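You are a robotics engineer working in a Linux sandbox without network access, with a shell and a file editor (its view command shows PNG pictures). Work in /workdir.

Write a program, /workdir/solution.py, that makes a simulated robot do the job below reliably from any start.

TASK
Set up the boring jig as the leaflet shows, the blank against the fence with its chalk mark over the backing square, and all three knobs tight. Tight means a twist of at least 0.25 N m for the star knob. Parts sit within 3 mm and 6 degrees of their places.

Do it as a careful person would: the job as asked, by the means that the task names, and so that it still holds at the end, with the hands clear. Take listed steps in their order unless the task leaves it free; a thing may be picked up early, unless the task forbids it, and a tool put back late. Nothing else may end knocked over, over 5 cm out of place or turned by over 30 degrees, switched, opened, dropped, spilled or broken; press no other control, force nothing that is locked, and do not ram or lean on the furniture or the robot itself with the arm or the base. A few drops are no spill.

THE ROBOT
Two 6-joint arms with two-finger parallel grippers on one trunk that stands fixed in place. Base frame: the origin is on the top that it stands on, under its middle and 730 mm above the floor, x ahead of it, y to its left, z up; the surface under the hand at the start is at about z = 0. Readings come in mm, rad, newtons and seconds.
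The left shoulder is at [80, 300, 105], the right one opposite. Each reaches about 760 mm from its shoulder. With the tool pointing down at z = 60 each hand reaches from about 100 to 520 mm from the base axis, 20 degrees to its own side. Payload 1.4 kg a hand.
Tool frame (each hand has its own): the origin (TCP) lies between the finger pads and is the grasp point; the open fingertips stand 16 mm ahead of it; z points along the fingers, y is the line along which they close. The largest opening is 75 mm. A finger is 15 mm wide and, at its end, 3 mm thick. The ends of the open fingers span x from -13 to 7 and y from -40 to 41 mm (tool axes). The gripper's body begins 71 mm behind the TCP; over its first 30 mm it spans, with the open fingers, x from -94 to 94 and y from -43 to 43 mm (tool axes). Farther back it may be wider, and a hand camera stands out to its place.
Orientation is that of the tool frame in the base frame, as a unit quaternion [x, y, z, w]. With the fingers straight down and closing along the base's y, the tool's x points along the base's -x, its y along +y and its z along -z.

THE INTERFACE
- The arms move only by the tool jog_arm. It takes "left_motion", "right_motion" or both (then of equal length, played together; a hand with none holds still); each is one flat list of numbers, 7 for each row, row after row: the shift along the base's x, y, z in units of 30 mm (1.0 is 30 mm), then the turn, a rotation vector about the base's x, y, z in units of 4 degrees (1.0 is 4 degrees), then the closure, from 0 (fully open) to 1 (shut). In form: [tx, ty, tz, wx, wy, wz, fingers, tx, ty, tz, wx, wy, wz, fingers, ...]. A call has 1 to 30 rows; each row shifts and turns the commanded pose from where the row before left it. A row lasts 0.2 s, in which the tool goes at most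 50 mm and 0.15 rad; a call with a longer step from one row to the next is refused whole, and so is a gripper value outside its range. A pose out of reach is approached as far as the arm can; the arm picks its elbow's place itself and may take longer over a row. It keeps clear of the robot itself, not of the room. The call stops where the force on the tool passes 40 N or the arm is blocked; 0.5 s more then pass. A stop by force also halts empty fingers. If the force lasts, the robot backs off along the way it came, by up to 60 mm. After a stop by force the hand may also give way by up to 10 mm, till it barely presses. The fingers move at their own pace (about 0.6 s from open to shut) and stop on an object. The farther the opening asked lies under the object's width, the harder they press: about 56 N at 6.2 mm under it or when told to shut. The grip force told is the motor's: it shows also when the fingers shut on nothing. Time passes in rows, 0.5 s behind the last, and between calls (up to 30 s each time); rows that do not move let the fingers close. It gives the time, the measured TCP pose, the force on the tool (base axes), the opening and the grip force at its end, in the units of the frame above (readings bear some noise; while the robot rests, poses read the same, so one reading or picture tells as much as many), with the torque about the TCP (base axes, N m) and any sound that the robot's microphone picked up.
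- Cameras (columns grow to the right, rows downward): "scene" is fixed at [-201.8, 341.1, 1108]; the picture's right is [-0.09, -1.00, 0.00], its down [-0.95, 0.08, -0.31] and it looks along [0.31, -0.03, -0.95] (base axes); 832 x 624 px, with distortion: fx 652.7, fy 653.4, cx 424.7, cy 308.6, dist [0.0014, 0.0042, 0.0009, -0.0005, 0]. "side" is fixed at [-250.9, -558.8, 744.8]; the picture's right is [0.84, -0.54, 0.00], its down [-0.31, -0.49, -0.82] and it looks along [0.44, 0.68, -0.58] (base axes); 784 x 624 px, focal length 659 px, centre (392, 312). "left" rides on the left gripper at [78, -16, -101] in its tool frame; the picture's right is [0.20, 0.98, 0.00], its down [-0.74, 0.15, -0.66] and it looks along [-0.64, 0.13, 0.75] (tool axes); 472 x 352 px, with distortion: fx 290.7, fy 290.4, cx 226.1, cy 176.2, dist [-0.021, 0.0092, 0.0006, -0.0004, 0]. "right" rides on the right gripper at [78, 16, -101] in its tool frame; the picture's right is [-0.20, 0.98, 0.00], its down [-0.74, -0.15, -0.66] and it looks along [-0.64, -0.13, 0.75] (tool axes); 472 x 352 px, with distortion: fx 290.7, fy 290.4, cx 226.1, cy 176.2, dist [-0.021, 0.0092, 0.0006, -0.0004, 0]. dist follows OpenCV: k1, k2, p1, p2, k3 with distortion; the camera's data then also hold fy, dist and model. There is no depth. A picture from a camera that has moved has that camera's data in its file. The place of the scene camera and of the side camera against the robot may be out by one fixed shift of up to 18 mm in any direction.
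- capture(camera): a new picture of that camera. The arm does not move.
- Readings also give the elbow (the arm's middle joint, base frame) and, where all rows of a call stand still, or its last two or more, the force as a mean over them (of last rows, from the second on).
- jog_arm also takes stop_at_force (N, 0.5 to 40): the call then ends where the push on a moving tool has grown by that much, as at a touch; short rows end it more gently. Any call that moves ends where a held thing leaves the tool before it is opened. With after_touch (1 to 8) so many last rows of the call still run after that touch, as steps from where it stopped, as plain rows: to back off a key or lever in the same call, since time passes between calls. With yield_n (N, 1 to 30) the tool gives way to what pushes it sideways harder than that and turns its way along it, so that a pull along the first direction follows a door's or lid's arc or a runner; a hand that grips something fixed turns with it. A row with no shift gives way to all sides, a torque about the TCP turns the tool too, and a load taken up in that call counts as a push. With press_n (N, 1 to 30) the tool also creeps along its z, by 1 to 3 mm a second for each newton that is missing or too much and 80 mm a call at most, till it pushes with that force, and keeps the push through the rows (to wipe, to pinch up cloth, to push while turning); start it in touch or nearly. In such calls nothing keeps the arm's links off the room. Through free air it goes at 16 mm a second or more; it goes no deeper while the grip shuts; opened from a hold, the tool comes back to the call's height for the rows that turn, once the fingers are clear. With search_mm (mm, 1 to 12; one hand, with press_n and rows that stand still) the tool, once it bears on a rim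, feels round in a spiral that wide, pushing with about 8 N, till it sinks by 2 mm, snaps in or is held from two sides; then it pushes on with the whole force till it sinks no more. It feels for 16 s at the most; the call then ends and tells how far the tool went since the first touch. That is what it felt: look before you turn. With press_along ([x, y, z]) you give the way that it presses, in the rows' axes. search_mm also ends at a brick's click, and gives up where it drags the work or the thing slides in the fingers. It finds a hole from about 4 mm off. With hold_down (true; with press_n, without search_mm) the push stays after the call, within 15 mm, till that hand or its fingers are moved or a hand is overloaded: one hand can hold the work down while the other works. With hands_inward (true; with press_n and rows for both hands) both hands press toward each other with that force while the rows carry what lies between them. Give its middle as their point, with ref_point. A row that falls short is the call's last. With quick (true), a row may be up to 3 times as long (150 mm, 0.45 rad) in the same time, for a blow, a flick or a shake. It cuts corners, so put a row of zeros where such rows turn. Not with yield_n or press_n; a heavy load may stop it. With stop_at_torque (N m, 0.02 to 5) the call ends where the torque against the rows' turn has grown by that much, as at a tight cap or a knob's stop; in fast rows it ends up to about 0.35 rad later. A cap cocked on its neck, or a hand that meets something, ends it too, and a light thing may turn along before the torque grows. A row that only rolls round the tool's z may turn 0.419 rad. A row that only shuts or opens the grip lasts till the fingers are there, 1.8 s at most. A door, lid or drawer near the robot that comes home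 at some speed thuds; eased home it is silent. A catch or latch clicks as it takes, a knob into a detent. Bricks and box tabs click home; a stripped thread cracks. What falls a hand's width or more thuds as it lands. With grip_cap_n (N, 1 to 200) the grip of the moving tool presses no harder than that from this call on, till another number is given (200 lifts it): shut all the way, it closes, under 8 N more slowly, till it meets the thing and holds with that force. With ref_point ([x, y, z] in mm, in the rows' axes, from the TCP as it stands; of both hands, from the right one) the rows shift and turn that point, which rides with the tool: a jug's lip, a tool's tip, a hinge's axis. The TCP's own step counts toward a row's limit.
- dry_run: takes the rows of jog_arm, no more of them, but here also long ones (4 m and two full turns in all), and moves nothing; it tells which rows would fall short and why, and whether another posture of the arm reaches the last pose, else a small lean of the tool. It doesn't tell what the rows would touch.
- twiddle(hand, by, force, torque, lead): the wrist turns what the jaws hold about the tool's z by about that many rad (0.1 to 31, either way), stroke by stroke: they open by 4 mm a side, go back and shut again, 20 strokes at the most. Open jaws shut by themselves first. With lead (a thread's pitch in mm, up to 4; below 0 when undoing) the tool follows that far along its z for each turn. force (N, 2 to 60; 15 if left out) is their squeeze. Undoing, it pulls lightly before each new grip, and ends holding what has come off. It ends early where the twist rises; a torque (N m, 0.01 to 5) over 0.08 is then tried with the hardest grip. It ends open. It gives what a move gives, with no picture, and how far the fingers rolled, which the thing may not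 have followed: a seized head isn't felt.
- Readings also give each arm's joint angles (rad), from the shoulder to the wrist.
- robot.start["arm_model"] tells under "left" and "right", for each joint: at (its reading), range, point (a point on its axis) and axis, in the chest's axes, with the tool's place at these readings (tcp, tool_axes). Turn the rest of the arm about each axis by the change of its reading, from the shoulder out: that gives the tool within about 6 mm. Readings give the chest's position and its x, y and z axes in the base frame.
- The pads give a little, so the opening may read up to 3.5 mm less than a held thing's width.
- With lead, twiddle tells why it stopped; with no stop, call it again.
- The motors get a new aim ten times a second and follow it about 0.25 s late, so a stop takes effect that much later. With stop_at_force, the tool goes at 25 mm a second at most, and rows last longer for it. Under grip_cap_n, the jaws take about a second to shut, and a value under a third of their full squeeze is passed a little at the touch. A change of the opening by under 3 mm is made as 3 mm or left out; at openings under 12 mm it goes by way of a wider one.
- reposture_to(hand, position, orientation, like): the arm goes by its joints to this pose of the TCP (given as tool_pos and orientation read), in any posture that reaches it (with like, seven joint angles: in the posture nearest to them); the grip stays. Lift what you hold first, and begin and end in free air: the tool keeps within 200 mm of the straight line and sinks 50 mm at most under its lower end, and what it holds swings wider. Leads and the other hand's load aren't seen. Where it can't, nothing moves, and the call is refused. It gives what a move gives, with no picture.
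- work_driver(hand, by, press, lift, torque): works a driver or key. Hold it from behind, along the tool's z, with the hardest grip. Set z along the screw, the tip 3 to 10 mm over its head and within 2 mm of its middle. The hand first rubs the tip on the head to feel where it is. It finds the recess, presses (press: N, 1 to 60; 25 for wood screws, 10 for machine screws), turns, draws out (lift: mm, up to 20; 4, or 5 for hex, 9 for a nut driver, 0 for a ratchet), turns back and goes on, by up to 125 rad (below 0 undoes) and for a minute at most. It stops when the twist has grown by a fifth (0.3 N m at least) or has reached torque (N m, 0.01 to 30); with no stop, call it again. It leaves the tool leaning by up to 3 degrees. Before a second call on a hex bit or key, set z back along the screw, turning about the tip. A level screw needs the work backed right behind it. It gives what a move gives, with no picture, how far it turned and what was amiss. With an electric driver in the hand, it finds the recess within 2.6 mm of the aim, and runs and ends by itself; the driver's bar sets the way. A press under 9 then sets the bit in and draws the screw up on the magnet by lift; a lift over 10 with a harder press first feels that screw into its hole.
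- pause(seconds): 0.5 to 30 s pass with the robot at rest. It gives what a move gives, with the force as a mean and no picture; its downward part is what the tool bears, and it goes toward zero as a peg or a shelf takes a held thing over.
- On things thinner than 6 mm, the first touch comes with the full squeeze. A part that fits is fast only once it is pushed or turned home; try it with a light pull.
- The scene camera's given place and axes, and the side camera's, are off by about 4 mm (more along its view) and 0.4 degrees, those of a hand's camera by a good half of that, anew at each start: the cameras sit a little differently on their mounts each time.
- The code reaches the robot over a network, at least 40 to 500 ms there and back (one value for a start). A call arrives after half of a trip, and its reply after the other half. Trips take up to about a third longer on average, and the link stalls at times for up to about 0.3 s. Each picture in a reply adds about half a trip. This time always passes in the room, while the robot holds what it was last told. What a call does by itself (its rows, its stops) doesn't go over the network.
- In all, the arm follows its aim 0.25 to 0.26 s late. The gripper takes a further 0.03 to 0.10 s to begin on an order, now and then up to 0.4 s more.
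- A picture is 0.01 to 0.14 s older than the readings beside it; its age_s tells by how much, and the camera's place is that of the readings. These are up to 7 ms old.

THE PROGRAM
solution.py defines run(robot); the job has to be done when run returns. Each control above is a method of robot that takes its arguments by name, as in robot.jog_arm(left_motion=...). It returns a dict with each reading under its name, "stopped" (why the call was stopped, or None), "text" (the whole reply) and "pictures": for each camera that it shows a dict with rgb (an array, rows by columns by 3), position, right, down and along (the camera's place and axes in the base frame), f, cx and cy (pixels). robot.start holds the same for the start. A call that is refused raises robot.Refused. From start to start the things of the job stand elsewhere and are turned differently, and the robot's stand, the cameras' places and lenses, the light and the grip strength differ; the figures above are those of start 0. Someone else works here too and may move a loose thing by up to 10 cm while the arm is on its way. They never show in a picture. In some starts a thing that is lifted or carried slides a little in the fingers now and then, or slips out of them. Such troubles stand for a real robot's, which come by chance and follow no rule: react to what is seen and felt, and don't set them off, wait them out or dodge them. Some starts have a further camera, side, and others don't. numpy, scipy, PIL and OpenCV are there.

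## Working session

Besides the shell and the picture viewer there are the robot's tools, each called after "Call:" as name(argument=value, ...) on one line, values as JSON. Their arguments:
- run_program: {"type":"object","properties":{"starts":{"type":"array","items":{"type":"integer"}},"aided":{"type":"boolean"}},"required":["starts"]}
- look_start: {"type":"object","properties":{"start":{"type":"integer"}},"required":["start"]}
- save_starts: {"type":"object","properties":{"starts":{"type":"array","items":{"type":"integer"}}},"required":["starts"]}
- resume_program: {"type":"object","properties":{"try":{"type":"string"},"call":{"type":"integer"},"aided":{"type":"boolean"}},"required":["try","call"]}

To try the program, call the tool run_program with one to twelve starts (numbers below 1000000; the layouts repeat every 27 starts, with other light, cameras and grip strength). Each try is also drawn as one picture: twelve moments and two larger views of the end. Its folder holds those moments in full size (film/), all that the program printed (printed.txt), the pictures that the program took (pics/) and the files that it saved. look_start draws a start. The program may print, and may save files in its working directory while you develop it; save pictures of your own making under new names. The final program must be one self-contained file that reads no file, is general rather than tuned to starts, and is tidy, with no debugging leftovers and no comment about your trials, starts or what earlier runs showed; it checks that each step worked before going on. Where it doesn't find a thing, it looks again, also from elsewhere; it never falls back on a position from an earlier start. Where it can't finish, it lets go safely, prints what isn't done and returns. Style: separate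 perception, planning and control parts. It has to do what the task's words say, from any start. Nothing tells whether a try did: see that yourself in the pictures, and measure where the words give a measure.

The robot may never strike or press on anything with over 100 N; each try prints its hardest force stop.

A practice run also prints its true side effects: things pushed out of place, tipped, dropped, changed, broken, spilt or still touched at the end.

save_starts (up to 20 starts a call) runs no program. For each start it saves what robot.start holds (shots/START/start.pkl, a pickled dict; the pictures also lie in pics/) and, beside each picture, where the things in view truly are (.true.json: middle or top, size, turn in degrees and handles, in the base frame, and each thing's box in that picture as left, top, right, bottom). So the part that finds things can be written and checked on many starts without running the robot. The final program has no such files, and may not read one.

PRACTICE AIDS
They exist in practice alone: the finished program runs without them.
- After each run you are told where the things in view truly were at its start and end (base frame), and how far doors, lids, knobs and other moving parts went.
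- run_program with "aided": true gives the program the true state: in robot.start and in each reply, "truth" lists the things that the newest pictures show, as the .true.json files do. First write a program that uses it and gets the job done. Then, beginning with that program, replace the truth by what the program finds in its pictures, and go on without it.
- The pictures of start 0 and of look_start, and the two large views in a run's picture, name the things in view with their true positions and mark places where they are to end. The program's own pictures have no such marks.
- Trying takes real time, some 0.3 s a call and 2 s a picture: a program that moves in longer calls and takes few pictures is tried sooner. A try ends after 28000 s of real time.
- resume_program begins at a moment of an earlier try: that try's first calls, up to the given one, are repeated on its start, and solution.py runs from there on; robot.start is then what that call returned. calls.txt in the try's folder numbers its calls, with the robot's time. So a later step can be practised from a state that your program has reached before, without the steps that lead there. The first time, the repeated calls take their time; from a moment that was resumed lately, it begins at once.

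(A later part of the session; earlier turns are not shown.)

```bash
cd /workdir; cat src/A_skills.py
```

```text
# ======================================================================================
# Control: going and looking
# ======================================================================================

class Scout:
    """Moves the arms through free air and looks at things."""

    def __init__(self, robot):
        self.robot = robot
        self.world = World()
        self.arms = [Arm(robot, side) for side in SIDES]
        self.eyes = Eyes(robot, self.arms, self.world)
        self.planner = Planner(self.arms, self.world)
        for arm in self.arms:
            arm.model.mount = inverse(arm.read_pose) @ camera_pose(robot.start["pictures"][arm.side])

    def route(self, arm, goal):
        return self.planner.route(arm, goal, max(arm.opening, arm.asked_opening), arm.load_points)

    def go(self, arm, goal):
        """Travels to a joint pose; the other arm makes way if it has to."""
        path = self.route(arm, goal) if self.planner.apart(arm, goal) > 40 else None
        if path is None:
            self.park(self.planner.other(arm))
            path = self.route(arm, goal)
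        if path is None or self.planner.apart(arm, goal) < 15:
            raise Trouble("there is no free way for the arm")
        arm.travel(path)

    def park(self, arm, inward=False):
        """Draws an arm in and swings it as far outward, or inward, as there is room."""
        for goal in self.planner.parking(arm)[::-1 if inward else 1]:
            if np.abs(goal - arm.joints).max() < 0.05:
                return
            path = self.route(arm, goal)
            if path:
                return arm.travel(path)

    def open_wide(self, arm):
        """Opens the fingers fully, after rising as far as it takes for them to have room."""
        if arm.asked_opening < FULL_OPENING:
            arm.lift(self.planner.headroom(arm))
            arm.grip(FULL_OPENING)

    def view_from(self, arm, tool):
        """Takes the open hand to a pose and gives its camera's view."""
        self.open_wide(arm)
        self.go(arm, arm.joints_for(tool))
        return self.eyes.hand_view(arm)

    def prepare(self, arm):
        """Calibrates an arm before its first work; tells whether that was needed."""
        if arm.model.calibrated:
            return False
        self.open_wide(arm)
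        shots = []
        for goal in self.planner.calibration_poses(arm):
            with contextlib.suppress(Trouble):
                self.go(arm, goal)
                shots.append(self.eyes.shot(arm))
        if not shots or not self.eyes.calibrate(arm, shots):
            raise Trouble(f"the {arm.side} hand's camera did not find the base")
        return True

    def views_of(self, point, subject=None):
        """Hand camera views of a point from one viewpoint after another, each unlike those before it."""
        def effort(arm):
            return np.linalg.norm(point[:2] - shoulder(arm.sign)[:2]) + (0 if arm.model.calibrated else 300)

        for arm in sorted(self.arms, key=effort):
            if arm.load is None and effort(arm) < 700 and next(self.planner.viewpoints(arm, point, left_out=[subject]), None):
                self.prepare(arm)
                self.open_wide(arm)
                tried = []
                for _, goal in self.planner.viewpoints(arm, point, left_out=[subject]):
                    eye = arm.model.tool(goal) @ arm.model.mount
                    if len(tried) < 4 and all(distance(eye, other) > 70 for other in tried):
                        tried.append(eye)
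                        with contextlib.suppress(Trouble):
                            self.go(arm, goal)
                            yield self.eyes.hand_view(arm)

    def inspect(self, thing):
        """Looks closely at a loose thing; if no hand's camera gets a view of it, that is left to the hand that comes for it."""
        views = 0
        for view in itertools.islice(self.views_of(thing.T[:3, 3], thing), 2):
            views += 1
            if self.eyes.study(view, thing):
                return
        if views:
            self.world.forget(thing)
            raise Trouble(f"the {thing.kind.name} is not where it was")

    def find_base(self, arm):
        """Seeks the base anew with the fixed cameras."""
        self.park(arm)
        for camera in self.eyes.corrections:
            seen = self.eyes.base_in(self.eyes.fixed_view(camera), self.world.base.T, 130)
            log('  find base', camera, None if seen is None else difference(seen, self.world.base.T))  #DEV
            if seen is not None:
                return self.world.set_base(levelled(seen, BASE_HEIGHT))
        raise Trouble("the base is not to be seen")

    def check(self, arm, part):
        """Makes sure by sight that a part is in its seat, and gives its pose; else it counts as loose again."""
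        doubts = []
        for view in itertools.islice(itertools.chain([self.eyes.hand_view(arm)], self.views_of(part.T[:3, 3], part)), 3):
            seen = self.eyes.seen_at(view, part) if self.eyes.track_base(view) else None
            snap(view, 'check', [(part.kind.shape, part.T)] + ([(part.kind.shape, seen.T)] if seen else []), self.eyes.blockers(part))  #DEV
            if seen and seen.support and in_place(seen.T, part.T, 4.5, 5):
                return seen.T
            doubts += [seen] if seen else []
        if len(doubts) > 1:
            part.T, part.seat = max(doubts, key=lambda seen: seen.support).T, None
            raise Trouble(f"the {part.kind.name} is not in its seat")
        return part.T


# ======================================================================================
# Control: handling things
# ======================================================================================

# Where to try a part that does not go in at once, round by round:
# shifted along and across the fingers' faces, and turned by so many mm at its ends.
PECKS = (((0, 0, 0), (0, 0, 0), (.9, 0, 0), (-.9, 0, 0)),
         ((0, 0, 0), (0, .9, 0), (0, -.9, 0), (0, 0, 1), (0, 0, -1), (1.7, 0, 0), (-1.7, 0, 0)),
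         ((0, 0, 0), (1, 1, 0), (-1, -1, 0), (1, -1, 0), (-1, 1, 0)),
         ((0, 0, 0), (2.6, 0, 0), (-2.6, 0, 0), (0, 1.7, 0), (0, -1.7, 0), (0, 0, 1.8), (0, 0, -1.8)))
PRESS = 7  # how far the soft arm aims beyond what it is to touch


class Hands(Scout):
    """Takes, puts, pushes and screws."""

    # ---- taking

    def come_over(self, arm, thing, tool, rise):
        """Brings the open hand over a tool pose at a thing and looks; gives that pose for where the thing then is."""
        before = thing.T
        self.planner.shunned.append(tool)
        view = self.view_from(arm, shifted(tool, UP * rise))
        if thing.seat is not None:
            if not self.eyes.track_base(view):
                self.find_base(arm)
                raise Trouble("the base does not show clearly")
        elif not self.eyes.study(view, thing):
            raise Trouble(f"the {thing.kind.name} is not under the hand")
        thing.T = nearest_alike(thing.kind, thing.T, before)
        if not in_place(thing.T, before, 12, 15):
            self.planner.shunned.pop()
            raise Trouble(f"the {thing.kind.name} has moved")
        return thing.T @ inverse(before) @ tool

    def come_down(self, arm, tool, rise, opening):
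        """Lowers the fingers to a tool pose."""
        arm.grip(opening)
        arm.settle(shifted(tool, UP * rise * 0.6), 1)
        arm.creep(tool)
        if distance(arm.tool, tool) > 3.5:
            arm.glide(shifted(tool, UP * rise))
            raise Trouble("the fingers met something on their way down")

    def take(self, thing, plan):
        arm, grasp = plan.arm, plan.grasp
        rise = pick_rise(thing, thing.T @ grasp.T)
        tool = self.come_over(arm, thing, thing.T @ grasp.T, rise)
        self.come_down(arm, tool, rise, plan.opening)
        held = inverse(arm.tool) @ thing.T
        arm.grip(0)
        log('    gripped', arm.opening, grasp.width, arm.reply[arm.side + '_grip_force'])  #DEV
        if not -6.5 < arm.opening - grasp.width < 4.5:
            self.withdraw(arm, plan.opening, rise)
            raise Trouble(f"the fingers did not close on the {thing.kind.name}")
        self.planner.shunned.pop()
        self.world.forget(thing)
        arm.hold(thing, shifted(held, (0, inverse(grasp.T)[1, 3] - held[1, 3], 0)))
        arm.lift(rise)

    def withdraw(self, arm, opening, rise):
        """Opens a little, rises clear and opens fully."""
        arm.grip(opening)
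        arm.lift(rise)
        self.open_wide(arm)

    # ---- putting

    def goal(self, plan, nudge=offset()):
        """The tool pose that brings the held thing to its stop, or to an offset from that."""
        base = self.world.base.T
        return base @ nudged(plan.stop, nudge) @ inverse(plan.arm.held)

    def sight(self, plan, closely):
        """Looks at the base and, if closely, at how the thing lies in the fingers; tells whether the base showed."""
        arm = plan.arm
        kind, view = arm.load.kind, self.eyes.hand_view(arm)
        arm.load.T = arm.tool @ arm.held
        found = not plan.step.touch or self.eyes.track_base(view, arm.load.solids())
        if closely:
            fit = self.eyes.in_hand(view, arm)
            held = nearest_alike(kind, inverse(arm.tool) @ fit.T, arm.held)
            if fit.support > 0.3 and self.planner.still_fits(plan, held):
                arm.held = held
        snap(view, 'sight' if found else 'lost', [(kind.shape, arm.tool @ arm.held), (BASE.shape, self.world.base.T)], self.world.fitted())  #DEV
        return found

    def hover(self, plan):
        """Brings the held thing over its place and looks, anew if the place turns out to be elsewhere."""
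        arm, rise = plan.arm, UP * (plan.depth + LOOK_RISE)
        for _ in range(3):
            above = shifted(self.goal(plan), rise)
            if not in_place(arm.tool, above, 8, 8):
                self.go(arm, arm.joints_for(above))
            checkpoint(self, plan=plan)  #DEV
            if not self.sight(plan, closely=True):
                self.find_base(arm)
            elif distance(shifted(self.goal(plan), rise), above) < 14:
                return
        raise Trouble(f"the place of the {arm.load.kind.name} does not show clearly")

    def above_touch(self, plan):
        """How far the held thing is above the height at which it can first touch."""
        return (plan.arm.tool - self.goal(plan))[2, 3] - plan.depth

    def take_as_touching(self, plan):
        """Moves the held thing along the camera's line of sight, which pictures leave open, so that it just touches."""
        arm = plan.arm
        ray = arm.tool[:3, :3] @ (arm.model.mount - arm.held)[:3, 3]
        arm.held = inverse(arm.tool) @ shifted(arm.tool @ arm.held, -ray * (self.above_touch(plan) + 0.2) / ray[2])

    def gauge(self, plan):
        """Sets the held thing down just beside its place, to learn by touch how it lies in the fingers."""
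        arm, goal = plan.arm, self.goal(plan)
        beside = shifted(goal, UP * plan.depth + goal[:3, 1] * np.copysign(6, -goal[:3, 1] @ self.world.base.T[:3, 1]))
        arm.ease(shifted(beside, UP * 6))
        for press in (PRESS - 1, PRESS + 4):
            arm.ease(shifted(beside, -UP * press), 4)
            log('    gauge', (arm.tool - beside)[:3, 3], arm.force)  #DEV
            if self.above_touch(plan) > 3 - press:
                self.take_as_touching(plan)
                break
        arm.glide(shifted(arm.tool, UP * 5))

    def enter(self, plan, spots, gauged):
        """Pecks at one spot after another until the held thing sinks in or its thread takes; tells whether it did."""
        arm = plan.arm
        for i, spot in enumerate(spots):
            def touch():
                goal = self.goal(plan, offset(yaw=spot[2] / plan.step.kind.shape.radius / DEG))
                return shifted(goal, spot[0] * np.cross(goal[:3, 1], UP) + spot[1] * goal[:3, 1] + UP * plan.depth)

            arm.settle(shifted(touch(), UP * 3.5), 0.6 if i else 1.5)
            if not i:
                self.sight(plan, closely=False)
                if np.abs(arm.tool - touch())[:2, 3].max() > 0.5:
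                    arm.settle(shifted(touch(), UP * 3.5), 0.6)
            arm.ease(shifted(touch(), -UP * PRESS), 4)
            log('    peck', spot, (arm.tool - touch())[:3, 3], arm.force)  #DEV
            if gauged and self.above_touch(plan) > 0.6:
                self.take_as_touching(plan)
            elif self.above_touch(plan) > 3:  # it has slid down in the fingers
                arm.held = inverse(arm.tool) @ shifted(arm.tool @ arm.held, -UP * self.above_touch(plan))
                return False
            elif plan.step.kind is KNOB:
                arm.play(arm.aims(swung(shifted(touch(), -UP * 4), (self.world.base.T @ plan.stop)[:3, 3], angle)
                                  for angle in np.linspace(0, plan.step.onward[-1][2], 13)[1:]), stop_at_torque=0.35)
                if not arm.lifts_freely():
                    return True
                continue
            elif self.above_touch(plan) < -min(2.5, plan.step.touch - plan.step.leeway):
                return True
            arm.glide(shifted(arm.tool, UP * 4))
        return False

    def lower(self, plan):
        """Lowers a thing that has entered its place; tells whether it came near enough to its seat."""
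        arm, goal = plan.arm, self.goal(plan)
        for _ in range(int(plan.depth / 8) + 3):
            before = (arm.tool - goal)[2, 3]
            if before < 0.6:
                break
            arm.ease(shifted(goal, UP * max(before - 9, -3)), 4)
            log('    lower', (arm.tool - goal)[:3, 3], arm.force)  #DEV
            if before - (arm.tool - goal)[2, 3] < min(2.5, 0.25 * before):
                break
        return self.above_touch(plan) + plan.step.touch < plan.step.leeway

    def let_go(self, arm, seat=None):
        """Leaves the held thing where it is, fitted at a seat or else loose."""
        thing, arm.load = arm.load, None
        thing.T, thing.seat = arm.tool @ arm.held if seat is None else self.world.base.T @ seat, seat
        self.world.things.append(thing)
        arm.lift(0.5)
        self.withdraw(arm, max(arm.width + 1.5, arm.opening + 1.5) + RELEASE, pick_rise(thing, arm.tool))

    def lay_down(self, plan):
        """Sets the held thing down loose at the plan's stop."""
        thing = plan.arm.load
        self.hover(plan)
        self.lower(plan)
        if self.above_touch(plan) > 9:
            self.planner.shunned.append(self.goal(plan))
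            raise Trouble(f"the {thing.kind.name} does not come down")
        self.let_go(plan.arm)
        thing.T = pose((self.world.base.T @ plan.step.seat)[:3, :3], thing.T[:3, 3])

    def put(self, plan):
        """Brings the held thing to its seat, a knob onto the start of its thread, and lets go."""
        arm, step, kind = plan.arm, plan.step, plan.step.kind
        gauged = kind.shape.radius < 60
        self.planner.shunned.append(self.goal(plan))
        for spots in PECKS:
            self.hover(plan)
            if gauged:
                self.gauge(plan)
            if self.enter(plan, spots, gauged) and (kind is KNOB or self.lower(plan)):
                break
            arm.lift(LOOK_RISE - self.above_touch(plan))
        else:
            raise Trouble(f"the {kind.name} does not go into its place")
        self.planner.shunned.pop()
        if kind is KNOB:  # under a twist, the fingers come to lie on two lobes each
            closing = self.world.base.T[:3, :3].T @ arm.tool[:3, 1]
            yaw = np.arctan2(-closing[0], closing[1]) + (30 * DEG if arm.opening > 39 else 0)
            return self.let_go(arm, pose(rot_z(yaw), plan.stop[:3, 3]))
        last = offset()
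        for last in step.onward:
            arm.glide(self.goal(plan, last), 2.5)
            log('    onward', difference(arm.tool, self.goal(plan, last))[3:], arm.force)  #DEV
        if kind is PIN:  # pushed outward, the pins leave the blank the most room
            arm.ease(self.goal(plan, offset(x=2.5 * np.sign(plan.stop[0, 3]), z=self.above_touch(plan) + plan.depth)))
        end = nudged(plan.stop, last)
        self.let_go(arm, shifted(end, UP * (step.seat - end)[2, 3]))

    def free_hand(self, plan):
        """After a trouble: lays down what the hand still holds, or notes about where it fell."""
        arm, thing = plan.arm, plan.arm.load
        with contextlib.suppress(Trouble):
            arm.width = arm.opening
            if arm.opening > 1 and arm.lifts_freely():
                arm.lift(np.clip(LOOK_RISE - self.above_touch(plan), 0, 55))
                return self.lay_down(self.planner.way_back(plan))
        if arm.load:
            with contextlib.suppress(Trouble):
                at = (arm.tool @ arm.held)[:3, 3]
                fall = apply(arm.tool @ arm.held, thing.kind.points)[:, 2].min() - self.world.floors(at)[0]
                if arm.opening > 1:
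                    arm.glide(shifted(arm.tool, -UP * (fall + 2)), stop_at_force=10)
                else:
                    arm.held = inverse(arm.tool) @ shifted(arm.tool @ arm.held, -UP * fall)
            self.let_go(arm)

    def carry(self, thing, plan, to_seat):
        """Takes a thing and puts it in its seat or lays it down; come what may, the hand ends empty."""
        try:
            self.take(thing, plan)
            self.put(plan) if to_seat else self.lay_down(plan)
        finally:
            if plan.arm.load:
                log('FREE HAND', plan.arm.opening, repr(sys.exc_info()[1]))  #DEV
                self.free_hand(plan)

    # ---- pushing and screwing

    def push(self, thing, push, home=False):
        """Pushes a thing with shut fingers; if it is to go home, the aim goes on until they are past its way's end."""
        arm, before = push.arm, thing.T
        start = self.come_over(arm, thing, push.start, PUSH_RISE)
        shift = (thing.T @ inverse(before))[:3, :3] @ push.shift
        ahead = unit(shift)
        end = shifted(start, shift + PUSH_GAP * ahead)
        try:
            self.come_down(arm, start, PUSH_RISE, 0)
            arm.glide(shifted(end, ahead * 6 * home), 3)
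            log('    pushed', (arm.tool - end)[:3, 3] @ ahead, arm.force)  #DEV
            for beyond in (7, 10, 13) if home else ():
                if (arm.tool - end)[:3, 3] @ ahead < 1.5:
                    arm.ease(shifted(end, ahead * beyond), 4)
                    log('    pushed', (arm.tool - end)[:3, 3] @ ahead, arm.force)  #DEV
            thing.T = shifted(thing.T, shift)
            self.planner.shunned.pop()
            arm.glide(shifted(arm.tool, -ahead * 7))
            arm.lift(PUSH_RISE)
        finally:
            self.open_wide(arm)

    def push_home(self, part, seat):
        """Pushes a part on the base against the fence, again if a gap still shows."""
        for _ in range(3):
            shift = self.world.base.T[:3, 1] * max((seat - part.seat)[1, 3], 1)
            while True:
                push = self.planner.push(part, shift, asides=(0, 10, 20))
                if push is None:
                    raise Trouble(f"the fingers have no room to push the {part.kind.name}")
                if not self.prepare(push.arm):
                    break
            self.push(part, push, home=True)
            part.seat, part.T = seat, self.world.base.T @ seat
            seen = self.check(push.arm, part)
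            gap = (seat - inverse(self.world.base.T) @ seen)[1, 3]
            log('  gap', gap)  #DEV
            if gap < 1.5:
                return
            part.seat = shifted(seat, (0, -gap, 0))
            part.T = self.world.base.T @ part.seat

    def tighten(self, knob, seat):
        """Runs a knob that is on its thread down to the seat and tightens it."""
        while True:
            wrench = self.planner.wrench(knob)
            if wrench is None:
                raise Trouble("the wrist has no room to turn the star knob")
            arm, grasp, span = wrench
            if not self.prepare(arm):
                break
        log(' wrench', arm.side, grasp.pitch, np.degrees(span))  #DEV
        rise = pick_rise(knob, knob.T @ grasp.T)
        tool = self.come_over(arm, knob, knob.T @ grasp.T, rise)
        self.come_down(arm, tool, rise, KNOB_OPENING)
        screwing = Screwing(arm, tool, knob.T[:3, 3], span, (knob.seat - seat)[2, 3])
        try:
            screwing.finish()
        finally:
            knob.seat = nudged(knob.seat, offset(z=-screwing.sunk(screwing.turned), yaw=screwing.angle / DEG))
            knob.T = self.world.base.T @ knob.seat
            self.withdraw(arm, KNOB_OPENING, rise)


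class Screwing:
    """Turns a knob down its stud stroke by stroke; angles count from the pose in which it is first gripped."""
    LOBE = 60 * DEG
    TIGHT = 0.6  # N m as read; the wrist's own friction makes up about 0.15 of it

    def __init__(self, arm, tool, centre, span, length):
        self.arm, self.tool, self.centre, self.length = arm, tool, centre, length
        self.low, self.high = span
        self.angle = self.turned = 0.

    def sunk(self, turned):
        return min(turned / (2 * np.pi) * THREAD_PITCH, self.length)

    def swing(self, angle, holding, **options):
        """Turns the hand to an angle; tells whether it got there."""
        steps = np.linspace(0, angle - self.angle, int(abs(angle - self.angle) / 0.135) + 2)[1:]
        poses = [shifted(swung(self.tool, self.centre, self.angle + step), -UP * self.sunk(self.turned - holding * step))
                 for step in steps]
        done = self.arm.play(self.arm.aims(poses), **options)
        if not done:
            angle += turn_of(self.arm.tool[:3, :3] @ poses[-1][:3, :3].T)[2]
            angle += 2 * np.pi * (angle < self.low - 0.2)
        self.turned += holding * (self.angle - angle)
        self.angle = angle
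        log('    swing', done, np.degrees(angle), self.turned / 2 / np.pi, (self.arm.tool - self.tool)[:3, 3], self.arm.torque[2], self.arm.opening)  #DEV
        return done

    def grip(self):
        """Goes back by whole lobes as far as the wrist can, and grips."""
        self.arm.grip(KNOB_OPENING)
        lobes = (self.high - self.angle + 0.02) // self.LOBE
        if lobes > 0 and not self.swing(self.angle + lobes * self.LOBE, False):
            raise Trouble("the hand was stopped on its way round the star knob")
        if distance(self.arm.aim, self.arm.read_pose) > 7:
            self.arm.rest()
            self.swing(self.angle, False)
        self.arm.grip(0)
        if not 33 < self.arm.opening < 44:
            raise Trouble("the fingers did not close on the star knob")

    def finish(self):
        """Runs the knob down in long strokes until the twist rises, then tightens it in short steps."""
        self.grip()
        snug, twists = False, [0.]
        while self.turned < 2 * np.pi * (self.length / THREAD_PITCH + 3):
            if self.angle - self.low < 9 * DEG:
                self.grip()
            if snug:
                self.swing(self.angle - 7 * DEG, True)
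                twists.append(self.arm.torque[2])
                if twists[-1] > self.TIGHT and twists[-2] > 0.7 * self.TIGHT:
                    return self.swing(self.angle + 4 * DEG, True)
                snug = len(twists) < 6 or max(twists[-3:]) > 0.3
            else:
                snug, twists = not self.swing(self.low, True, stop_at_torque=0.3), [0.]
        raise Trouble("the star knob does not get tight")
```

```bash
cd /workdir; sed -n 1,300p src/8_planning.py
```

```text
# ======================================================================================
# Planning
# ======================================================================================

def offset(x=0., y=0., z=0., yaw=0.):
    """A nudge by so many mm and degrees."""
    return np.array([0, 0, yaw * DEG, x, y, z])


@dataclass(eq=False)
class Step:
    """One part to fit.

    seat: its pose in the base's frame. touch: how far above the seat it can first touch.
    stops: the offsets from the seat to which it may be lowered, the best first.
    onward: offsets from that stop through which it is then led before it is let go.
    leeway: how far above its seat it may be let go.
    ground: what the fingers must clear there.
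    """
    kind: Kind
    seat: np.ndarray
    touch: float
    where: str = ""
    stops: tuple = (offset(),)
    onward: tuple = ()
    leeway: float = 2.
    ground: list = field(default_factory=lambda: BASE.shape.solids)

    @property
    def name(self):
        return f"{self.where} {self.kind.name}".strip()


THREAD_LENGTH, THREAD_PITCH = 5.4, 1.25
LOOK_RISE = 13  # how far above its first touch a held part is looked at
RELEASE = 6  # how much wider than a part the fingers open to let it go
PUSH_GAP, PUSH_RISE = 5, 45  # how far behind a thing the fingers come down to push it, and from how high
KNOB_OPENING = 56  # at which the fingers can go round a knob


def leaflet_steps():
    """The parts in the leaflet's order.

    The blank comes down askew, clear of the pins, and is swung in between them to a finger's width from the fence.
    """
    def pair(kind, places, z, touch, **details):
        return [Step(kind, pose(at=(*place, z)), touch, where, **details) for place, where in zip(places, ("left", "right"))]

    thread = dict(stops=(offset(z=THREAD_LENGTH),), onward=(offset(yaw=-45), offset(yaw=-90)))
    return [Step(SQUARE, pose(at=(*POCKET, -6)), 12, leeway=6.5, ground=FINGER_NOTCHES + BASE.shape.solids[1:]),
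            Step(FENCE, pose(at=(0, FENCE_STUDS[0][1], 15)), 40),
            *pair(WASHER, FENCE_STUDS, 31.5, 10, stops=(offset(z=3),), leeway=8.3),
            *pair(KNOB, FENCE_STUDS, 45, 7, **thread),
            *pair(PIN, INNER_HOLES, 2, 16, stops=(offset(), offset(z=7)), leeway=10.5),
            Step(HEEL, pose(at=(*HEEL_POCKET, 9)), 4),
            Step(BLANK, pose(at=(5, 10.4, 11)), 22, stops=(offset(-0.5, -21.3, 1.5, 12),), leeway=4.5,
                 onward=(offset(3.5, 1.9, 0, -1), offset(1.9, 5.4, 0, -6), offset(0.5, 9.3, 0, -12),
                         offset(0.5, 9.3, -2.5, -12))),
            Step(BAR, pose(rot_z(np.pi / 2), (*CLAMP_STUD, 29)), 21),
            Step(KNOB, pose(at=(*CLAMP_STUD, 48)), 7, "clamp", **thread)]


def alike_poses(kind, T):
    """The poses in which a thing looks as it does at T."""
    count = kind.folds or 24
    flips = [np.eye(3)] if kind in (KNOB, PIN, BLANK) else [np.eye(3), rot_x(np.pi)]
    return [T @ pose(rot_z(2 * np.pi * k / count) @ flip) for flip in flips for k in range(count)]


def nearest_alike(kind, T, other):
    """Of the poses that look like T, the one that is turned the least against another."""
    T = max(alike_poses(kind, T), key=lambda option: np.trace(option[:3, :3].T @ other[:3, :3]))
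    return T if kind.folds else pose(aligning(other[:3, 2], T[:3, 2]) @ other[:3, :3], T[:3, 3])


def tidied(kind, T):
    """The same placement, named so that the thing's z points up and a round thing's y lies level."""
    if kind not in (KNOB, PIN, BLANK) and T[2, 2] < -0.5:
        T = T @ pose(rot_x(np.pi))
    if not kind.folds:
        T = T @ pose(rot_z(np.arctan2(T[2, 1], T[2, 0]) if abs(T[2, 2]) < 0.95 else -yaw_of(T)))
    return T


@dataclass(eq=False)
class Grasp:
    """The tool's pose in a thing's frame, the width it closes on and how much it is disliked."""
    T: np.ndarray
    width: float
    pitch: float
    cost: float


def make_grasps(widths, tips, pitches=(0, 12, -12, 24, -24, 35, -35, 45, -43), liked=0, shifts=(0,)):
    """Grasps from above: widths by yaw, the fingertips' heights in the thing, and leans toward the camera."""
    corners = np.array([(7, 0, 16.4), (-5.6, 0, 16.4)])
    grasps = []
    for (yaw, width), (rank, tip), pitch, shift in itertools.product(widths.items(), enumerate(tips), pitches, shifts):
        R = rot_z(yaw * DEG) @ TOOL_DOWN @ rot_y(-pitch * DEG)
        height = tip - ((corners - PINCH) @ R[2]).min()
        at = rot_z(yaw * DEG) @ (shift, 0, height) - R @ PINCH
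        grasps.append(Grasp(pose(R, at), width, pitch, abs(pitch - liked) / 20 + rank + ((shift - shifts[0]) / 16) ** 2))
    return grasps


def side_grasps(widths, height):
    """Grasps from the side and from below, at a height on the axis of a thing that may have fallen over."""
    turns = [(rot_z(yaw * DEG) @ TOOL_DOWN @ rot_y(-pitch * DEG), width, pitch)
             for yaw, width in widths.items() for pitch in range(60, 301, 15)]
    return [Grasp(pose(R, UP * height - R @ PINCH), width, pitch, 2.5) for R, width, pitch in turns]


def face_grasps(width):
    """Grasps of a knob that stands on edge, by its top and the end of its hub."""
    turns = [rot_z(spin * DEG) @ rot_x(np.pi / 2) @ rot_z(flip) for spin in range(0, 360, 15) for flip in (0, np.pi)]
    return [Grasp(pose(R, R @ (0, 0, -15)), width, 90, 3.5) for R in turns]


def all_round(width, step=15):
    return dict.fromkeys(range(0, 360, step), width)


PINCH = np.array([-1, 0, 10.])  # the point between the pads that a grasp brings to the thing's middle
HEEL_WIDTHS = {0: 24, 90: 36, 180: 24, 270: 36}
KNOB_WIDTHS = {yaw: 38 if yaw % 60 == 0 else 42 for yaw in range(0, 360, 30)}
GRASPS = {
    SQUARE: make_grasps(all_round(50, 90), (-3,), shifts=(-2, 15, -15)),
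    FENCE: make_grasps(all_round(40, 180), (-8,), (0, 8, 16, 24, -12, 35, -24), liked=16, shifts=(8, 25, -15, 50, -40)),
    WASHER: make_grasps(all_round(24), (-5, -2.2)),
    KNOB: make_grasps(KNOB_WIDTHS, (0.5, 4)) + side_grasps(KNOB_WIDTHS, 5) + face_grasps(24),
    PIN: make_grasps(all_round(20), (2, 6, 9)) + side_grasps(all_round(20), 7),
    HEEL: make_grasps(HEEL_WIDTHS, (-4,)) + side_grasps(HEEL_WIDTHS, 0),
    BLANK: make_grasps(all_round(46, 180), (-4,), shifts=(0, -15, 15, -45, 45)),
    BAR: make_grasps(all_round(28, 180), (-4,), shifts=(0, -15, 15, -35, 35)),
}


@dataclass
class Plan:
    """How one arm takes a thing to its stop, a pose in the base's frame at or near the step's seat."""
    arm: object
    grasp: Grasp
    opening: float
    step: Step
    stop: np.ndarray
    cost: float
    origin: np.ndarray

    @property
    def depth(self):
        """How far the thing sinks from its first touch to the stop."""
        return self.step.touch - self.stop[2, 3] + self.step.seat[2, 3]


@dataclass
class Push:
    """A push with shut fingers: the tool's pose just behind the thing, and how the thing is to shift."""
    arm: object
    start: np.ndarray
    shift: np.ndarray


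def from_above(tool, steepest=56):
    """Whether the tool leans by less than so many degrees and closes about level."""
    return tool[2, 2] < -np.cos(steepest * DEG) and abs(tool[2, 1]) < 0.35


def pick_rise(thing, tool):
    """How far above its grasp the hand waits and looks."""
    top = apply(thing.T, thing.kind.shape.corners)[:, 2].max()
    return max(top + 14 - apply(tool, (0, 0, 16.4))[2], 26)


def ball_gap(a, b):
    return (np.linalg.norm(a[:, None, :3] - b[:, :3], axis=2) - a[:, 3:] - b[:, 3]).min()


class Planner:
    """Chooses grasps, viewpoints and free paths."""

    def __init__(self, arms, world):
        self.arms, self.world = arms, world
        self.random = np.random.default_rng(0)
        self.shunned = []  # tool poses at which something went wrong

    def obstacles(self, *left_out):
        return self.world.solids(*left_out) + self.world.walls + STAND

    def clearance(self, arm, q, opening, solids, load=None, floor=0., other_arm=True):
        """The room left round an arm at the given joints; load is a set of points in the tool frame."""
        frames = arm.model.frames(q)
        spheres = arm_balls(frames, arm.sign)
        upper = len(LINK_BALLS[arm.sign][1])
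        hand = [finger_points(opening)] + ([] if load is None else [load])
        hand = np.vstack([np.c_[points, np.zeros(len(points))] for points in hand]
                         + [np.c_[PALM_POINTS, np.full(len(PALM_POINTS), 5)]])
        hand[:, :3] = apply(frames[6], hand[:, :3])
        body = np.vstack([hand, spheres[upper:] + (0, 0, 0, 4)])
        points, radii = body[:, :3], body[:, 3]
        room = min((points[:, 2] - radii).min() - floor, 40)
        low, high = (points - radii[:, None]).min(0), (points + radii[:, None]).max(0)
        for solid in solids:
            if max((solid.low - high).max(), (low - solid.high).max()) < room:
                room = min(room, (solid.gap(points) - radii).min())
        ends = np.vstack([hand[::7], spheres[-len(LINK_BALLS[arm.sign][6]):]])
        room = min(room, ball_gap(ends, spheres[:upper]) + 12)  # the balls are roomy
        return min(room, self.apart(arm, q) - 10) if other_arm else room

    def apart(self, arm, q):
        """The gap between an arm at the given joints and the other arm."""
        other = self.other(arm)
        return ball_gap(self.arm_spheres(arm, q), self.arm_spheres(other, other.joints))

    def other(self, arm):
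        return self.arms[1 - self.arms.index(arm)]

    def nearest_arm(self, thing):
        return min(self.arms, key=lambda arm: distance(arm.tool, thing.T) + (0 if arm.model.calibrated else 1000))

    @staticmethod
    def arm_spheres(arm, q):
        frames = arm.model.frames(q)
        hand = np.vstack([balls((-45, 0, -80), (-25, 0, -60), 80), balls((0, 0, -10), (0, 0, -10), 50)])
        return np.vstack([arm_balls(frames, arm.sign), np.c_[apply(frames[6], hand[:, :3]), hand[:, 3]]])

    # ---- paths

    def lifted(self, arm, q, height, load):
        """Joints that bring the lowest point of the hand and its load up to a height, leaning out if need be."""
        tool = arm.model.tool(q)
        points = np.vstack([finger_points(FULL_OPENING)[::5]] + ([] if load is None else [load]))
        if apply(tool, points)[:, 2].min() >= height:
            return q
        across = np.cross(unit(np.r_[tool[:2, 3] - shoulder(arm.sign)[:2], 0]), UP)
        for lean, back in ((0, 0), (6, 0), (12, 0), (20, 0), (20, 30), (30, 60)):
            T = nudged(tool, np.r_[across * lean * DEG, back * np.cross(across, UP)])
            result = arm.model.joints_for(shifted(T, UP * (height - apply(T, points)[:, 2].min())))
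            if result is not None:
                return result
        return None

    def route(self, arm, goal, opening, load=None, left_out=(), other_arm=True):
        """Joint waypoints of a free path from where the arm is to the goal, as low as may be, or None."""
        solids = self.obstacles(*left_out) + GUARDED
        margin = 12 if arm.model.calibrated else 30

        def room(q):
            return self.clearance(arm, q, opening, solids, load, other_arm=other_arm)

        def free(path):
            for a, b in zip(path, path[1:]):
                count = int(np.abs((b - a) * (500, 450, 330, 240, 170, 130)).sum() / 18) + 1
                need = min(margin, room(a) - 1.5, room(b) - 1.5)
                if any(room(a + (b - a) * k / count) < need for k in range(1, count)):
                    return False
            return all(room(q) > min(margin, room(path[0]), room(path[-1])) - 1.5 for q in path[1:-1])

        start = arm.joints
        if distance(arm.tool, arm.model.tool(goal)) < 50 and free([start, goal]):
            return [goal]
        ends = []
        for height in (50, 72, 100, 125, 160)[0 if arm.model.calibrated else 2:]:
            a, b = self.lifted(arm, start, height, load), self.lifted(arm, goal, height, load)
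            if a is not None and b is not None and free([start, a]) and free([b, goal]):
                ends.append((a, b))
                if free([a, b]):
                    return [a, b, goal]
        for attempt in range(120 if ends else 0):
            a, b = ends[-1 - attempt % min(len(ends), 2)]
            via = np.array([0, 0.05, 1.35, 1.45, np.pi / 2, 0]) + self.random.normal(size=6) * min(attempt / 60, 0.4)
            shares = self.random.random(2) if attempt else (0.5, 0.5)
            via[[0, 5]] += (a + (b - a) * shares[0])[0], (a + (b - a) * shares[1])[5]
            via = np.clip(via, JOINT_LOW + 0.05, JOINT_HIGH - 0.05)
            first, last = np.r_[a[0], via[1:]], np.r_[b[0], via[1:]]
            for path in ([a, via, b], [a, first, last, b]):
                if min(room(q) for q in path[1:-1]) > margin and free(path):
                    return path + [goal]
        return None

    def parking(self, arm):
        """Joint poses in which an arm is drawn in and out of the way, from its own side toward the middle."""
        poses = [np.array([-swing * DEG, lift, elbow, 1.5, np.pi / 2, 0])
                 for swing in (50, 30, 10, -15, -40) for lift, elbow in ((-0.15, 1.6), (-0.5, 1.9))]
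        solids = self.obstacles()
        return [q for q in poses if self.clearance(arm, q, FULL_OPENING, solids, arm.load_points, other_arm=False) > 35]

    def headroom(self, arm):
        """How far the hand has to rise before its fingers can open fully."""
        solids, openings = self.obstacles(), np.linspace(arm.opening, FULL_OPENING, 4)
        for rise in range(0, 72, 8):
            q = arm.model.joints_for(shifted(arm.tool, UP * rise))
            if q is None or all(self.clearance(arm, q, opening, solids, other_arm=False) > 5 for opening in openings):
                break
        return rise

    # ---- viewpoints

    def viewpoints(self, arm, point, ranges=(200, 250, 160), leans=(0, 18, -18, 35, -35), margin=15, left_out=()):
        """(cost, joints) from which the hand's camera has a point in plain view above the fingers."""
        mount = arm.model.mount
```

```bash
cd /workdir; sed -n 300,600p src/8_planning.py
```

```text
        mount = arm.model.mount
        sight = mount[:3, :3] @ unit(np.array([0, -0.3, 1]))
        solids = self.obstacles() + GUARDED
        blockers = [solid for solid in self.world.solids(*left_out) + STAND if solid.gap(point) > 0]
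        out = unit(np.r_[point[:2] - shoulder(arm.sign)[:2], 0])
        options = []
        for yaw, lean, length in itertools.product(np.arange(0, 360, 30) * DEG, leans, ranges):
            R = turn(np.cross(out, UP) * lean * DEG) @ rot_z(yaw) @ TOOL_DOWN
            T = pose(R, point - R @ (mount[:3, 3] + length * sight))
            q = arm.model.joints_for(T)
            if q is not None and joint_room(q) > 0.03 and T[2, 3] > 55:
                slant = angle_between(R @ sight, -UP)
                options.append((abs(slant - 25 * DEG) * 2 + abs(length - ranges[0]) / 60 + abs(q[5]) * 0.25
                                + 0.15 * np.abs(q - arm.joints).sum(), q))
        for cost, q in sorted(options, key=lambda option: option[0]):
            eye = apply(arm.model.tool(q), mount[:3, 3])
            if (not any(solid.hides(eye, point[None], 1)[0] for solid in blockers)
                    and self.clearance(arm, q, FULL_OPENING, solids, other_arm=False) > margin):
                yield cost, q

    def calibration_poses(self, arm, count=9):
        """Joint poses that show the base and differ from each other as much as they can."""
        base = self.world.base
        options = [option for spot in ((-70, 0), (0, -10), (70, 0))
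                   for option in self.viewpoints(arm, apply(base.T, (*spot, 0)), (220, 280), (0, 15, -15, 30, 45), 36,
                                                 self.world.things) if option[0] < 3.4 and option[1][1] > -0.7]
        if not options:
            return []
        poses = np.array([q for _, q in sorted(options, key=lambda option: option[0])])
        scaled, chosen = poses * (2, 1.5, 1.5, 1.2, 2.5, 0.7), [0]
        while len(chosen) < min(count, len(poses)):
            chosen.append(np.linalg.norm(scaled[:, None] - scaled[chosen], axis=2).min(1).argmax())
        order = chosen[:1]
        while len(order) < len(chosen):
            order.append(min(set(chosen) - set(order), key=lambda i: np.abs(poses[i] - poses[order[-1]]).sum()))
        return list(poses[order])

    # ---- grasps

    def stance(self, arm, tool, rise):
        """The joints at a pose and above it, and a cost for being near their limits; None if out of reach."""
        low = arm.model.joints_for(tool)
        high = None if low is None else arm.model.joints_for(shifted(tool, UP * rise))
        if high is None:
            return None
        room = min(joint_room(low), joint_room(high))
        return None if room < 0.03 else (low, high, 4 * max(0.2 - room, 0) + 1.5 * max(0.7 - low[2], 0))

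    def dislike(self, tool):
        """The cost of a tool pose for leaning and for being like one at which something went wrong."""
        return 2 * (1 + tool[2, 2]) + 2 * sum(distance(tool, T) < 20 and np.trace(tool[:3, :3].T @ T[:3, :3]) > 2.75
                                              for T in self.shunned)

    def turning_range(self, arm, tool, centre):
        """The widest span of turns about the upright through a point that the tool can make, as (from, to)."""
        solids = self.obstacles() + GUARDED

        def possible(angle):
            stance = self.stance(arm, swung(tool, centre, angle), 8)
            return stance is not None and self.clearance(arm, stance[0], KNOB_OPENING, solids, other_arm=False) > 3

        def limit(sign):
            return [0., *itertools.takewhile(possible, sign * np.arange(24) * 10 * DEG)][-1]

        return limit(-1), limit(1)

    def wrench(self, knob):
        """(arm, grasp, span of turns): the way to grip a knob on its stud that gives the longest strokes, or None."""
        options = []
        for arm, grasp in itertools.product(self.arms, GRASPS[KNOB]):
            tool = knob.T @ grasp.T
            stance = self.stance(arm, tool, 26) if grasp.width < 40 and grasp.cost < 1 else None
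            if stance:
                cost = 3 * grasp.cost + self.dislike(tool) + (0 if arm.model.calibrated else 2)
                options.append((cost + stance[2] + 0.2 * abs(arm.sign * stance[0][5] + 1.6), cost, arm, grasp))
        best = (np.inf, None)
        for _, cost, arm, grasp in sorted(options, key=lambda option: option[0]):
            if cost < best[0] - 0.5:
                low, high = self.turning_range(arm, knob.T @ grasp.T, knob.T[:3, 3])
                cost += 4 - (high - low + 0.02) // (60 * DEG)
                best = (cost, (arm, grasp, (low, high))) if high - low > 65 * DEG and cost < best[0] else best
        return best[1]

    def placing(self, arm, goal, step):
        """The joints at a goal and the cost of putting a thing there; None if that cannot be done."""
        upright = from_above(goal, 15 if step.kind is KNOB and step.touch else 56)
        stance = upright and self.stance(arm, goal, max(step.touch + LOOK_RISE, 20))
        if not stance:
            return None
        overhang = max(self.world.base.solids()[0].gap(np.r_[apply(goal, (-60, 0, 20))[:2], 20]) + 20, 0)
        cramped = max(20 - self.guard_room(arm, stance[0], FULL_OPENING / 2), 0)
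        return stance[0], stance[2] + overhang / 50 + cramped / 10 + self.dislike(goal) + (0 if arm.model.calibrated else 3)

    def put_room(self, arm, grasp, step, stop, solids):
        """The room round the hand on its way down to a stop and onward from there; far below zero if out of reach."""
        stances = [self.stance(arm, self.world.base.T @ nudged(stop, nudge) @ grasp.T, step.touch + LOOK_RISE)
                   for nudge in (offset(), *step.onward)]
        if not all(stances):
            return -np.inf
        opening = grasp.width + RELEASE
        room = min(self.clearance(arm, q, opening, solids, other_arm=False) for stance in stances for q in stance[:2])
        return room if room < 0.8 or self.guard_allows(arm, stances[0], opening) else -np.inf

    def still_fits(self, plan, held):
        """Whether the hand has room to bring a thing to its stop after it has turned in the fingers."""
        base = self.world.base
        solids = self.obstacles(base) + [solid.moved(base.T) for solid in plan.step.ground]
        return (in_place(held, inverse(plan.grasp.T), np.inf, 7)
                or self.put_room(plan.arm, replace(plan.grasp, T=inverse(held)), plan.step, plan.stop, solids) > -3)

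    def transfer(self, thing, steps, suits=lambda plan: True):
        """The best plan to take a thing to a stop of one of the steps with a single grasp, or None."""
        if not steps:
            return None
        base, kind = self.world.base, thing.kind
        near = [solid.moved(pose(at=-UP * (2 if kind is WASHER else 0))) for solid in self.obstacles()]  # tips may graze
        far = self.obstacles(thing, base) + [solid.moved(base.T) for solid in steps[0].ground]
        stops = [(step, nudged(seat, nudge), min(rank, 1)) for step in steps for seat in alike_poses(kind, step.seat)
                 for rank, nudge in enumerate(step.stops)]
        targets = base.T @ np.array([stop for _, stop, _ in stops])
        options, placings = [], {}
        for arm, grasp in itertools.product(self.arms, GRASPS[kind]):
            tool = thing.T @ grasp.T
            pick = from_above(tool) and self.stance(arm, tool, pick_rise(thing, tool))
            if not pick:
                continue
            cost, goals = grasp.cost + pick[2] + self.dislike(tool), targets @ grasp.T
            for i in np.flatnonzero((goals[:, 2, 2] < -0.5) & (np.abs(goals[:, 2, 1]) < 0.4)):
                (step, stop, rank), goal = stops[i], goals[i]
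                key = (arm.sign, (np.round(goal[:3], 2) + 0).tobytes())
                if key not in placings:
                    placings[key] = self.placing(arm, goal, step)
                if placings[key]:
                    q, awkward = placings[key]
                    options.append((cost + awkward + rank + 0.1 * abs(pick[0][5] - q[5]), arm, grasp, pick, key, step, stop))
        best, rooms, allowed = None, {}, {}
        for cost, arm, grasp, pick, key, step, stop in sorted(options, key=lambda option: option[0]):
            if best and cost > best.cost - 0.2:
                break
            if (arm, grasp) not in rooms:
                rooms[arm, grasp] = self.pick_room(arm, grasp, pick, near)
            room, opening = rooms[arm, grasp]
            if room < 0.8:
                continue
            if key not in rooms:
                rooms[key] = self.put_room(arm, grasp, step, stop, far)
            plan = Plan(arm, grasp, opening, step, stop, cost + max(6 - room, 0) / 2 + max(4 - rooms[key], 0) / 2, thing.T)
            if rooms[key] >= 0.8 and (best is None or plan.cost < best.cost) and suits(plan):
                if (arm, grasp) not in allowed:
                    allowed[arm, grasp] = self.guard_allows(arm, pick, opening)
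                best = plan if allowed[arm, grasp] else best
        return best

    def way_back(self, plan):
        """A plan that lays the held thing down again: a small one on the base, else where it came from."""
        arm, base, thing = plan.arm, self.world.base.T, plan.arm.load
        origin = inverse(base) @ plan.origin
        options = [(np.inf, Step(thing.kind, origin, 0), origin)]
        for step in self.stopovers(thing) if thing.kind.shape.radius < 40 else ():
            for stop in alike_poses(thing.kind, nudged(step.seat, step.stops[0])):
                placing = self.placing(arm, base @ stop @ plan.grasp.T, step)
                if placing:
                    options.append((placing[1] + 0.3 * np.abs(placing[0] - arm.joints).sum(), step, stop))
        for cost, step, stop in sorted(options, key=lambda option: option[0]):
            if cost == np.inf or self.put_room(arm, plan.grasp, step, stop, self.obstacles()) > 0.8:
                return replace(plan, step=step, stop=stop)

    def next_move(self, thing, step):
        """The plan that seats a thing, or else one that lays it where a better grasp can follow; None if neither."""
        direct = self.transfer(thing, [step])
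        if direct and direct.cost < 7:
            return direct
        onward, start = {}, thing.T

        def leads_on(plan):
            if plan.step not in onward:
                thing.T = self.world.base.T @ plan.step.seat
                onward[plan.step] = self.transfer(thing, [step])
                if not onward[plan.step] and plan.step.seat[2, 2] < 0.99:
                    onward[plan.step] = self.transfer(thing, self.stopovers(thing))
                thing.T = start
            return onward[plan.step] is not None and (not direct or onward[plan.step].cost < direct.cost - 2)

        for R, height in thing.kind.rests:
            if R[2, 2] > start[2, 2] - 0.2:  # it never ends less upright than it is
                plan = self.transfer(thing, self.stopovers(thing, R, height), leads_on)
                if plan or direct:
                    return plan or direct
        return None

    def pick_room(self, arm, grasp, stance, solids):
        """The room round the fingers at a grasp, with the opening that leaves the most."""
        return max((min(self.clearance(arm, q, opening, solids, floor=-3, other_arm=False) for q in stance[:2]), opening)
                   for opening in (grasp.width + 15, grasp.width + 9))

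    def guard_room(self, arm, q, opening):
        return self.clearance(arm, q, opening, GUARDED + MAST, floor=-100, other_arm=False)

    def guard_allows(self, arm, stance, opening):
        """Whether the robot's own guard lets the hand come down to a stance."""
        low, high = stance[:2]
        room = self.guard_room(arm, low, opening)
        return room > 20 or (room > -12 and arm.may_reach(high, low, opening))

    def stopovers(self, thing, R=np.eye(3), height=None):
        """Steps that put a thing down on the free front of the base between two grasps, upright or in another rest."""
        kind, base, upright = thing.kind, self.world.base, R[2, 2] > 0.99
        others = [solid for solid in self.world.solids(thing, base) + base.solids()[1:] if solid.high[2] > BASE_HEIGHT + 3]
        yaws = range(0, 360 // (kind.folds or 360) if upright else 360, 30)
        seats = [pose(rot_z(yaw * DEG) @ R, (*spot, height or kind.rests[0][1])) for spot in ((-85, -48), (103, -48))
                 for yaw in yaws]
        stops = [offset(z=5.5 if kind is WASHER else 0)]
        if kind in (KNOB, HEEL) and upright and thing.T[2, 2] < 0.8:  # set down a little aslant, these right themselves
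            for way in raised(circle((20 if kind is KNOB else 27) * DEG, sides=12 if kind is KNOB else 4), 0):
                stops.append(np.r_[way, 0, 0, -(kind.shape.corners @ turn(way)[2]).min() - kind.rests[0][1]])
        return [Step(kind, seat, 0, stops=stops) for seat in seats
                if all(solid.gap(apply(base.T @ seat, kind.points)).min() > 6 for solid in others)]

    # ---- pushes

    def push(self, thing, shift, leans=(0,), asides=(0,)):
        """How shut fingers can push a thing by a level shift, or None."""
        toward, points = unit(shift), apply(thing.T, thing.kind.points)
        across, fingers = np.cross(UP, toward), finger_points(0)
        floor, top = points[:, 2].min(), points[:, 2].max()
        own, solids = thing.solids(), self.obstacles(thing)
        options = []
        for arm, yaw, lean, aside in itertools.product(self.arms, np.arange(0, 360, 15) * DEG, leans, asides):
            out = unit(np.r_[thing.T[:2, 3] - shoulder(arm.sign)[:2], 0])
            R = turn(np.cross(out, UP) * lean * DEG) @ rot_z(np.arctan2(toward[1], toward[0]) + yaw) @ TOOL_DOWN
            tips = fingers @ R.T
            lift = floor + min(7.5, 0.35 * (top - floor)) - tips[:, 2].min()
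            tips = tips[tips[:, 2] + lift < top]
            lead = tips[tips @ toward > (tips @ toward).max() - 0.5].mean(0)
            middle = np.r_[(thing.T[:3, 3] + aside * across - lead)[:2], lift]
            back = next(back for back in itertools.count(1.)
                        if min(solid.gap(tips + middle - back * toward).min() for solid in own) > 0)
            start = pose(R, middle - (back + PUSH_GAP) * toward)
            stances = [self.stance(arm, shifted(start, way), PUSH_RISE) for way in (0, shift + 12 * toward)]
            if all(stances) and (yaw - np.pi + 0.1) ** 2 > 0.5:  # the fingers' backs slope, so they would ride up
                cost = (stances[0][2] + abs(aside) / 10 + abs(lean) / 20 + abs(np.cos(yaw)) + self.dislike(start)
                        + (0 if arm.model.calibrated else 3))
                options.append((cost, Push(arm, start, shift), stances))
        best = (np.inf, None)
        for cost, push, stances in sorted(options, key=lambda option: option[0]):
            if cost < best[0]:
                room = min(self.clearance(push.arm, q, 0, solids, floor=-10, other_arm=False)
                           for stance in stances for q in stance[:2])
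                cost += max(7 - room, 0)
                if room > 3 and cost < best[0] and self.guard_allows(push.arm, stances[0], 0):
                    best = (cost, push)
        return best[1]

    def haul(self, thing):
        """A push that brings a thing which no grasp reaches out into the open, or None."""
        points = apply(thing.T, thing.kind.points)
        level = points[:, 2].min() + 2
        others = [solid for solid in self.world.solids(thing) if solid.high[2] > level + 2]
        tall = STAND + self.world.walls + [solid for solid in others if solid.high[2] > 120]

        def gap(solids, shift):
            return min(solid.gap(points + shift).min() for solid in solids)

        def ease_at(shift):
            reach = min(np.linalg.norm((thing.T[:3, 3] + shift - shoulder(arm.sign))[:2]) for arm in self.arms)
            return min(gap(tall, shift), 110) + min(gap(others, shift), 25) - max(reach - 400, 0) + min(reach - 200, 0)

        options = []
        for heading, length in itertools.product(range(0, 360, 30), (40, 70)):
            shift = rot_z(yaw_of(thing.T) + heading * DEG) @ (length, 0, 0)
            ends = thing.T[:3, 3] + shift + np.array([(0, 0, 0), *raised(circle(15, sides=4), 0)])
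            stays_up = all(abs(self.world.floors(end)[0] - self.world.floors(thing.T[:3, 3])[0]) < 1 for end in ends)
            need = min(gap(others + tall, 0), 10) - 1
            if stays_up and ends[0, 0] > 0 and all(gap(others + tall, shift * k / 5) > need for k in range(1, 6)):
                options.append((ease_at(shift) - ease_at(np.zeros(3)) - (8 if heading % 90 else 0), shift))
        for gain, shift in sorted(options, key=lambda option: -option[0]):
            push = self.push(thing, shift, (0, 15, -15, 30)) if gain > 8 else None
            if push:
                return push
        return None
```

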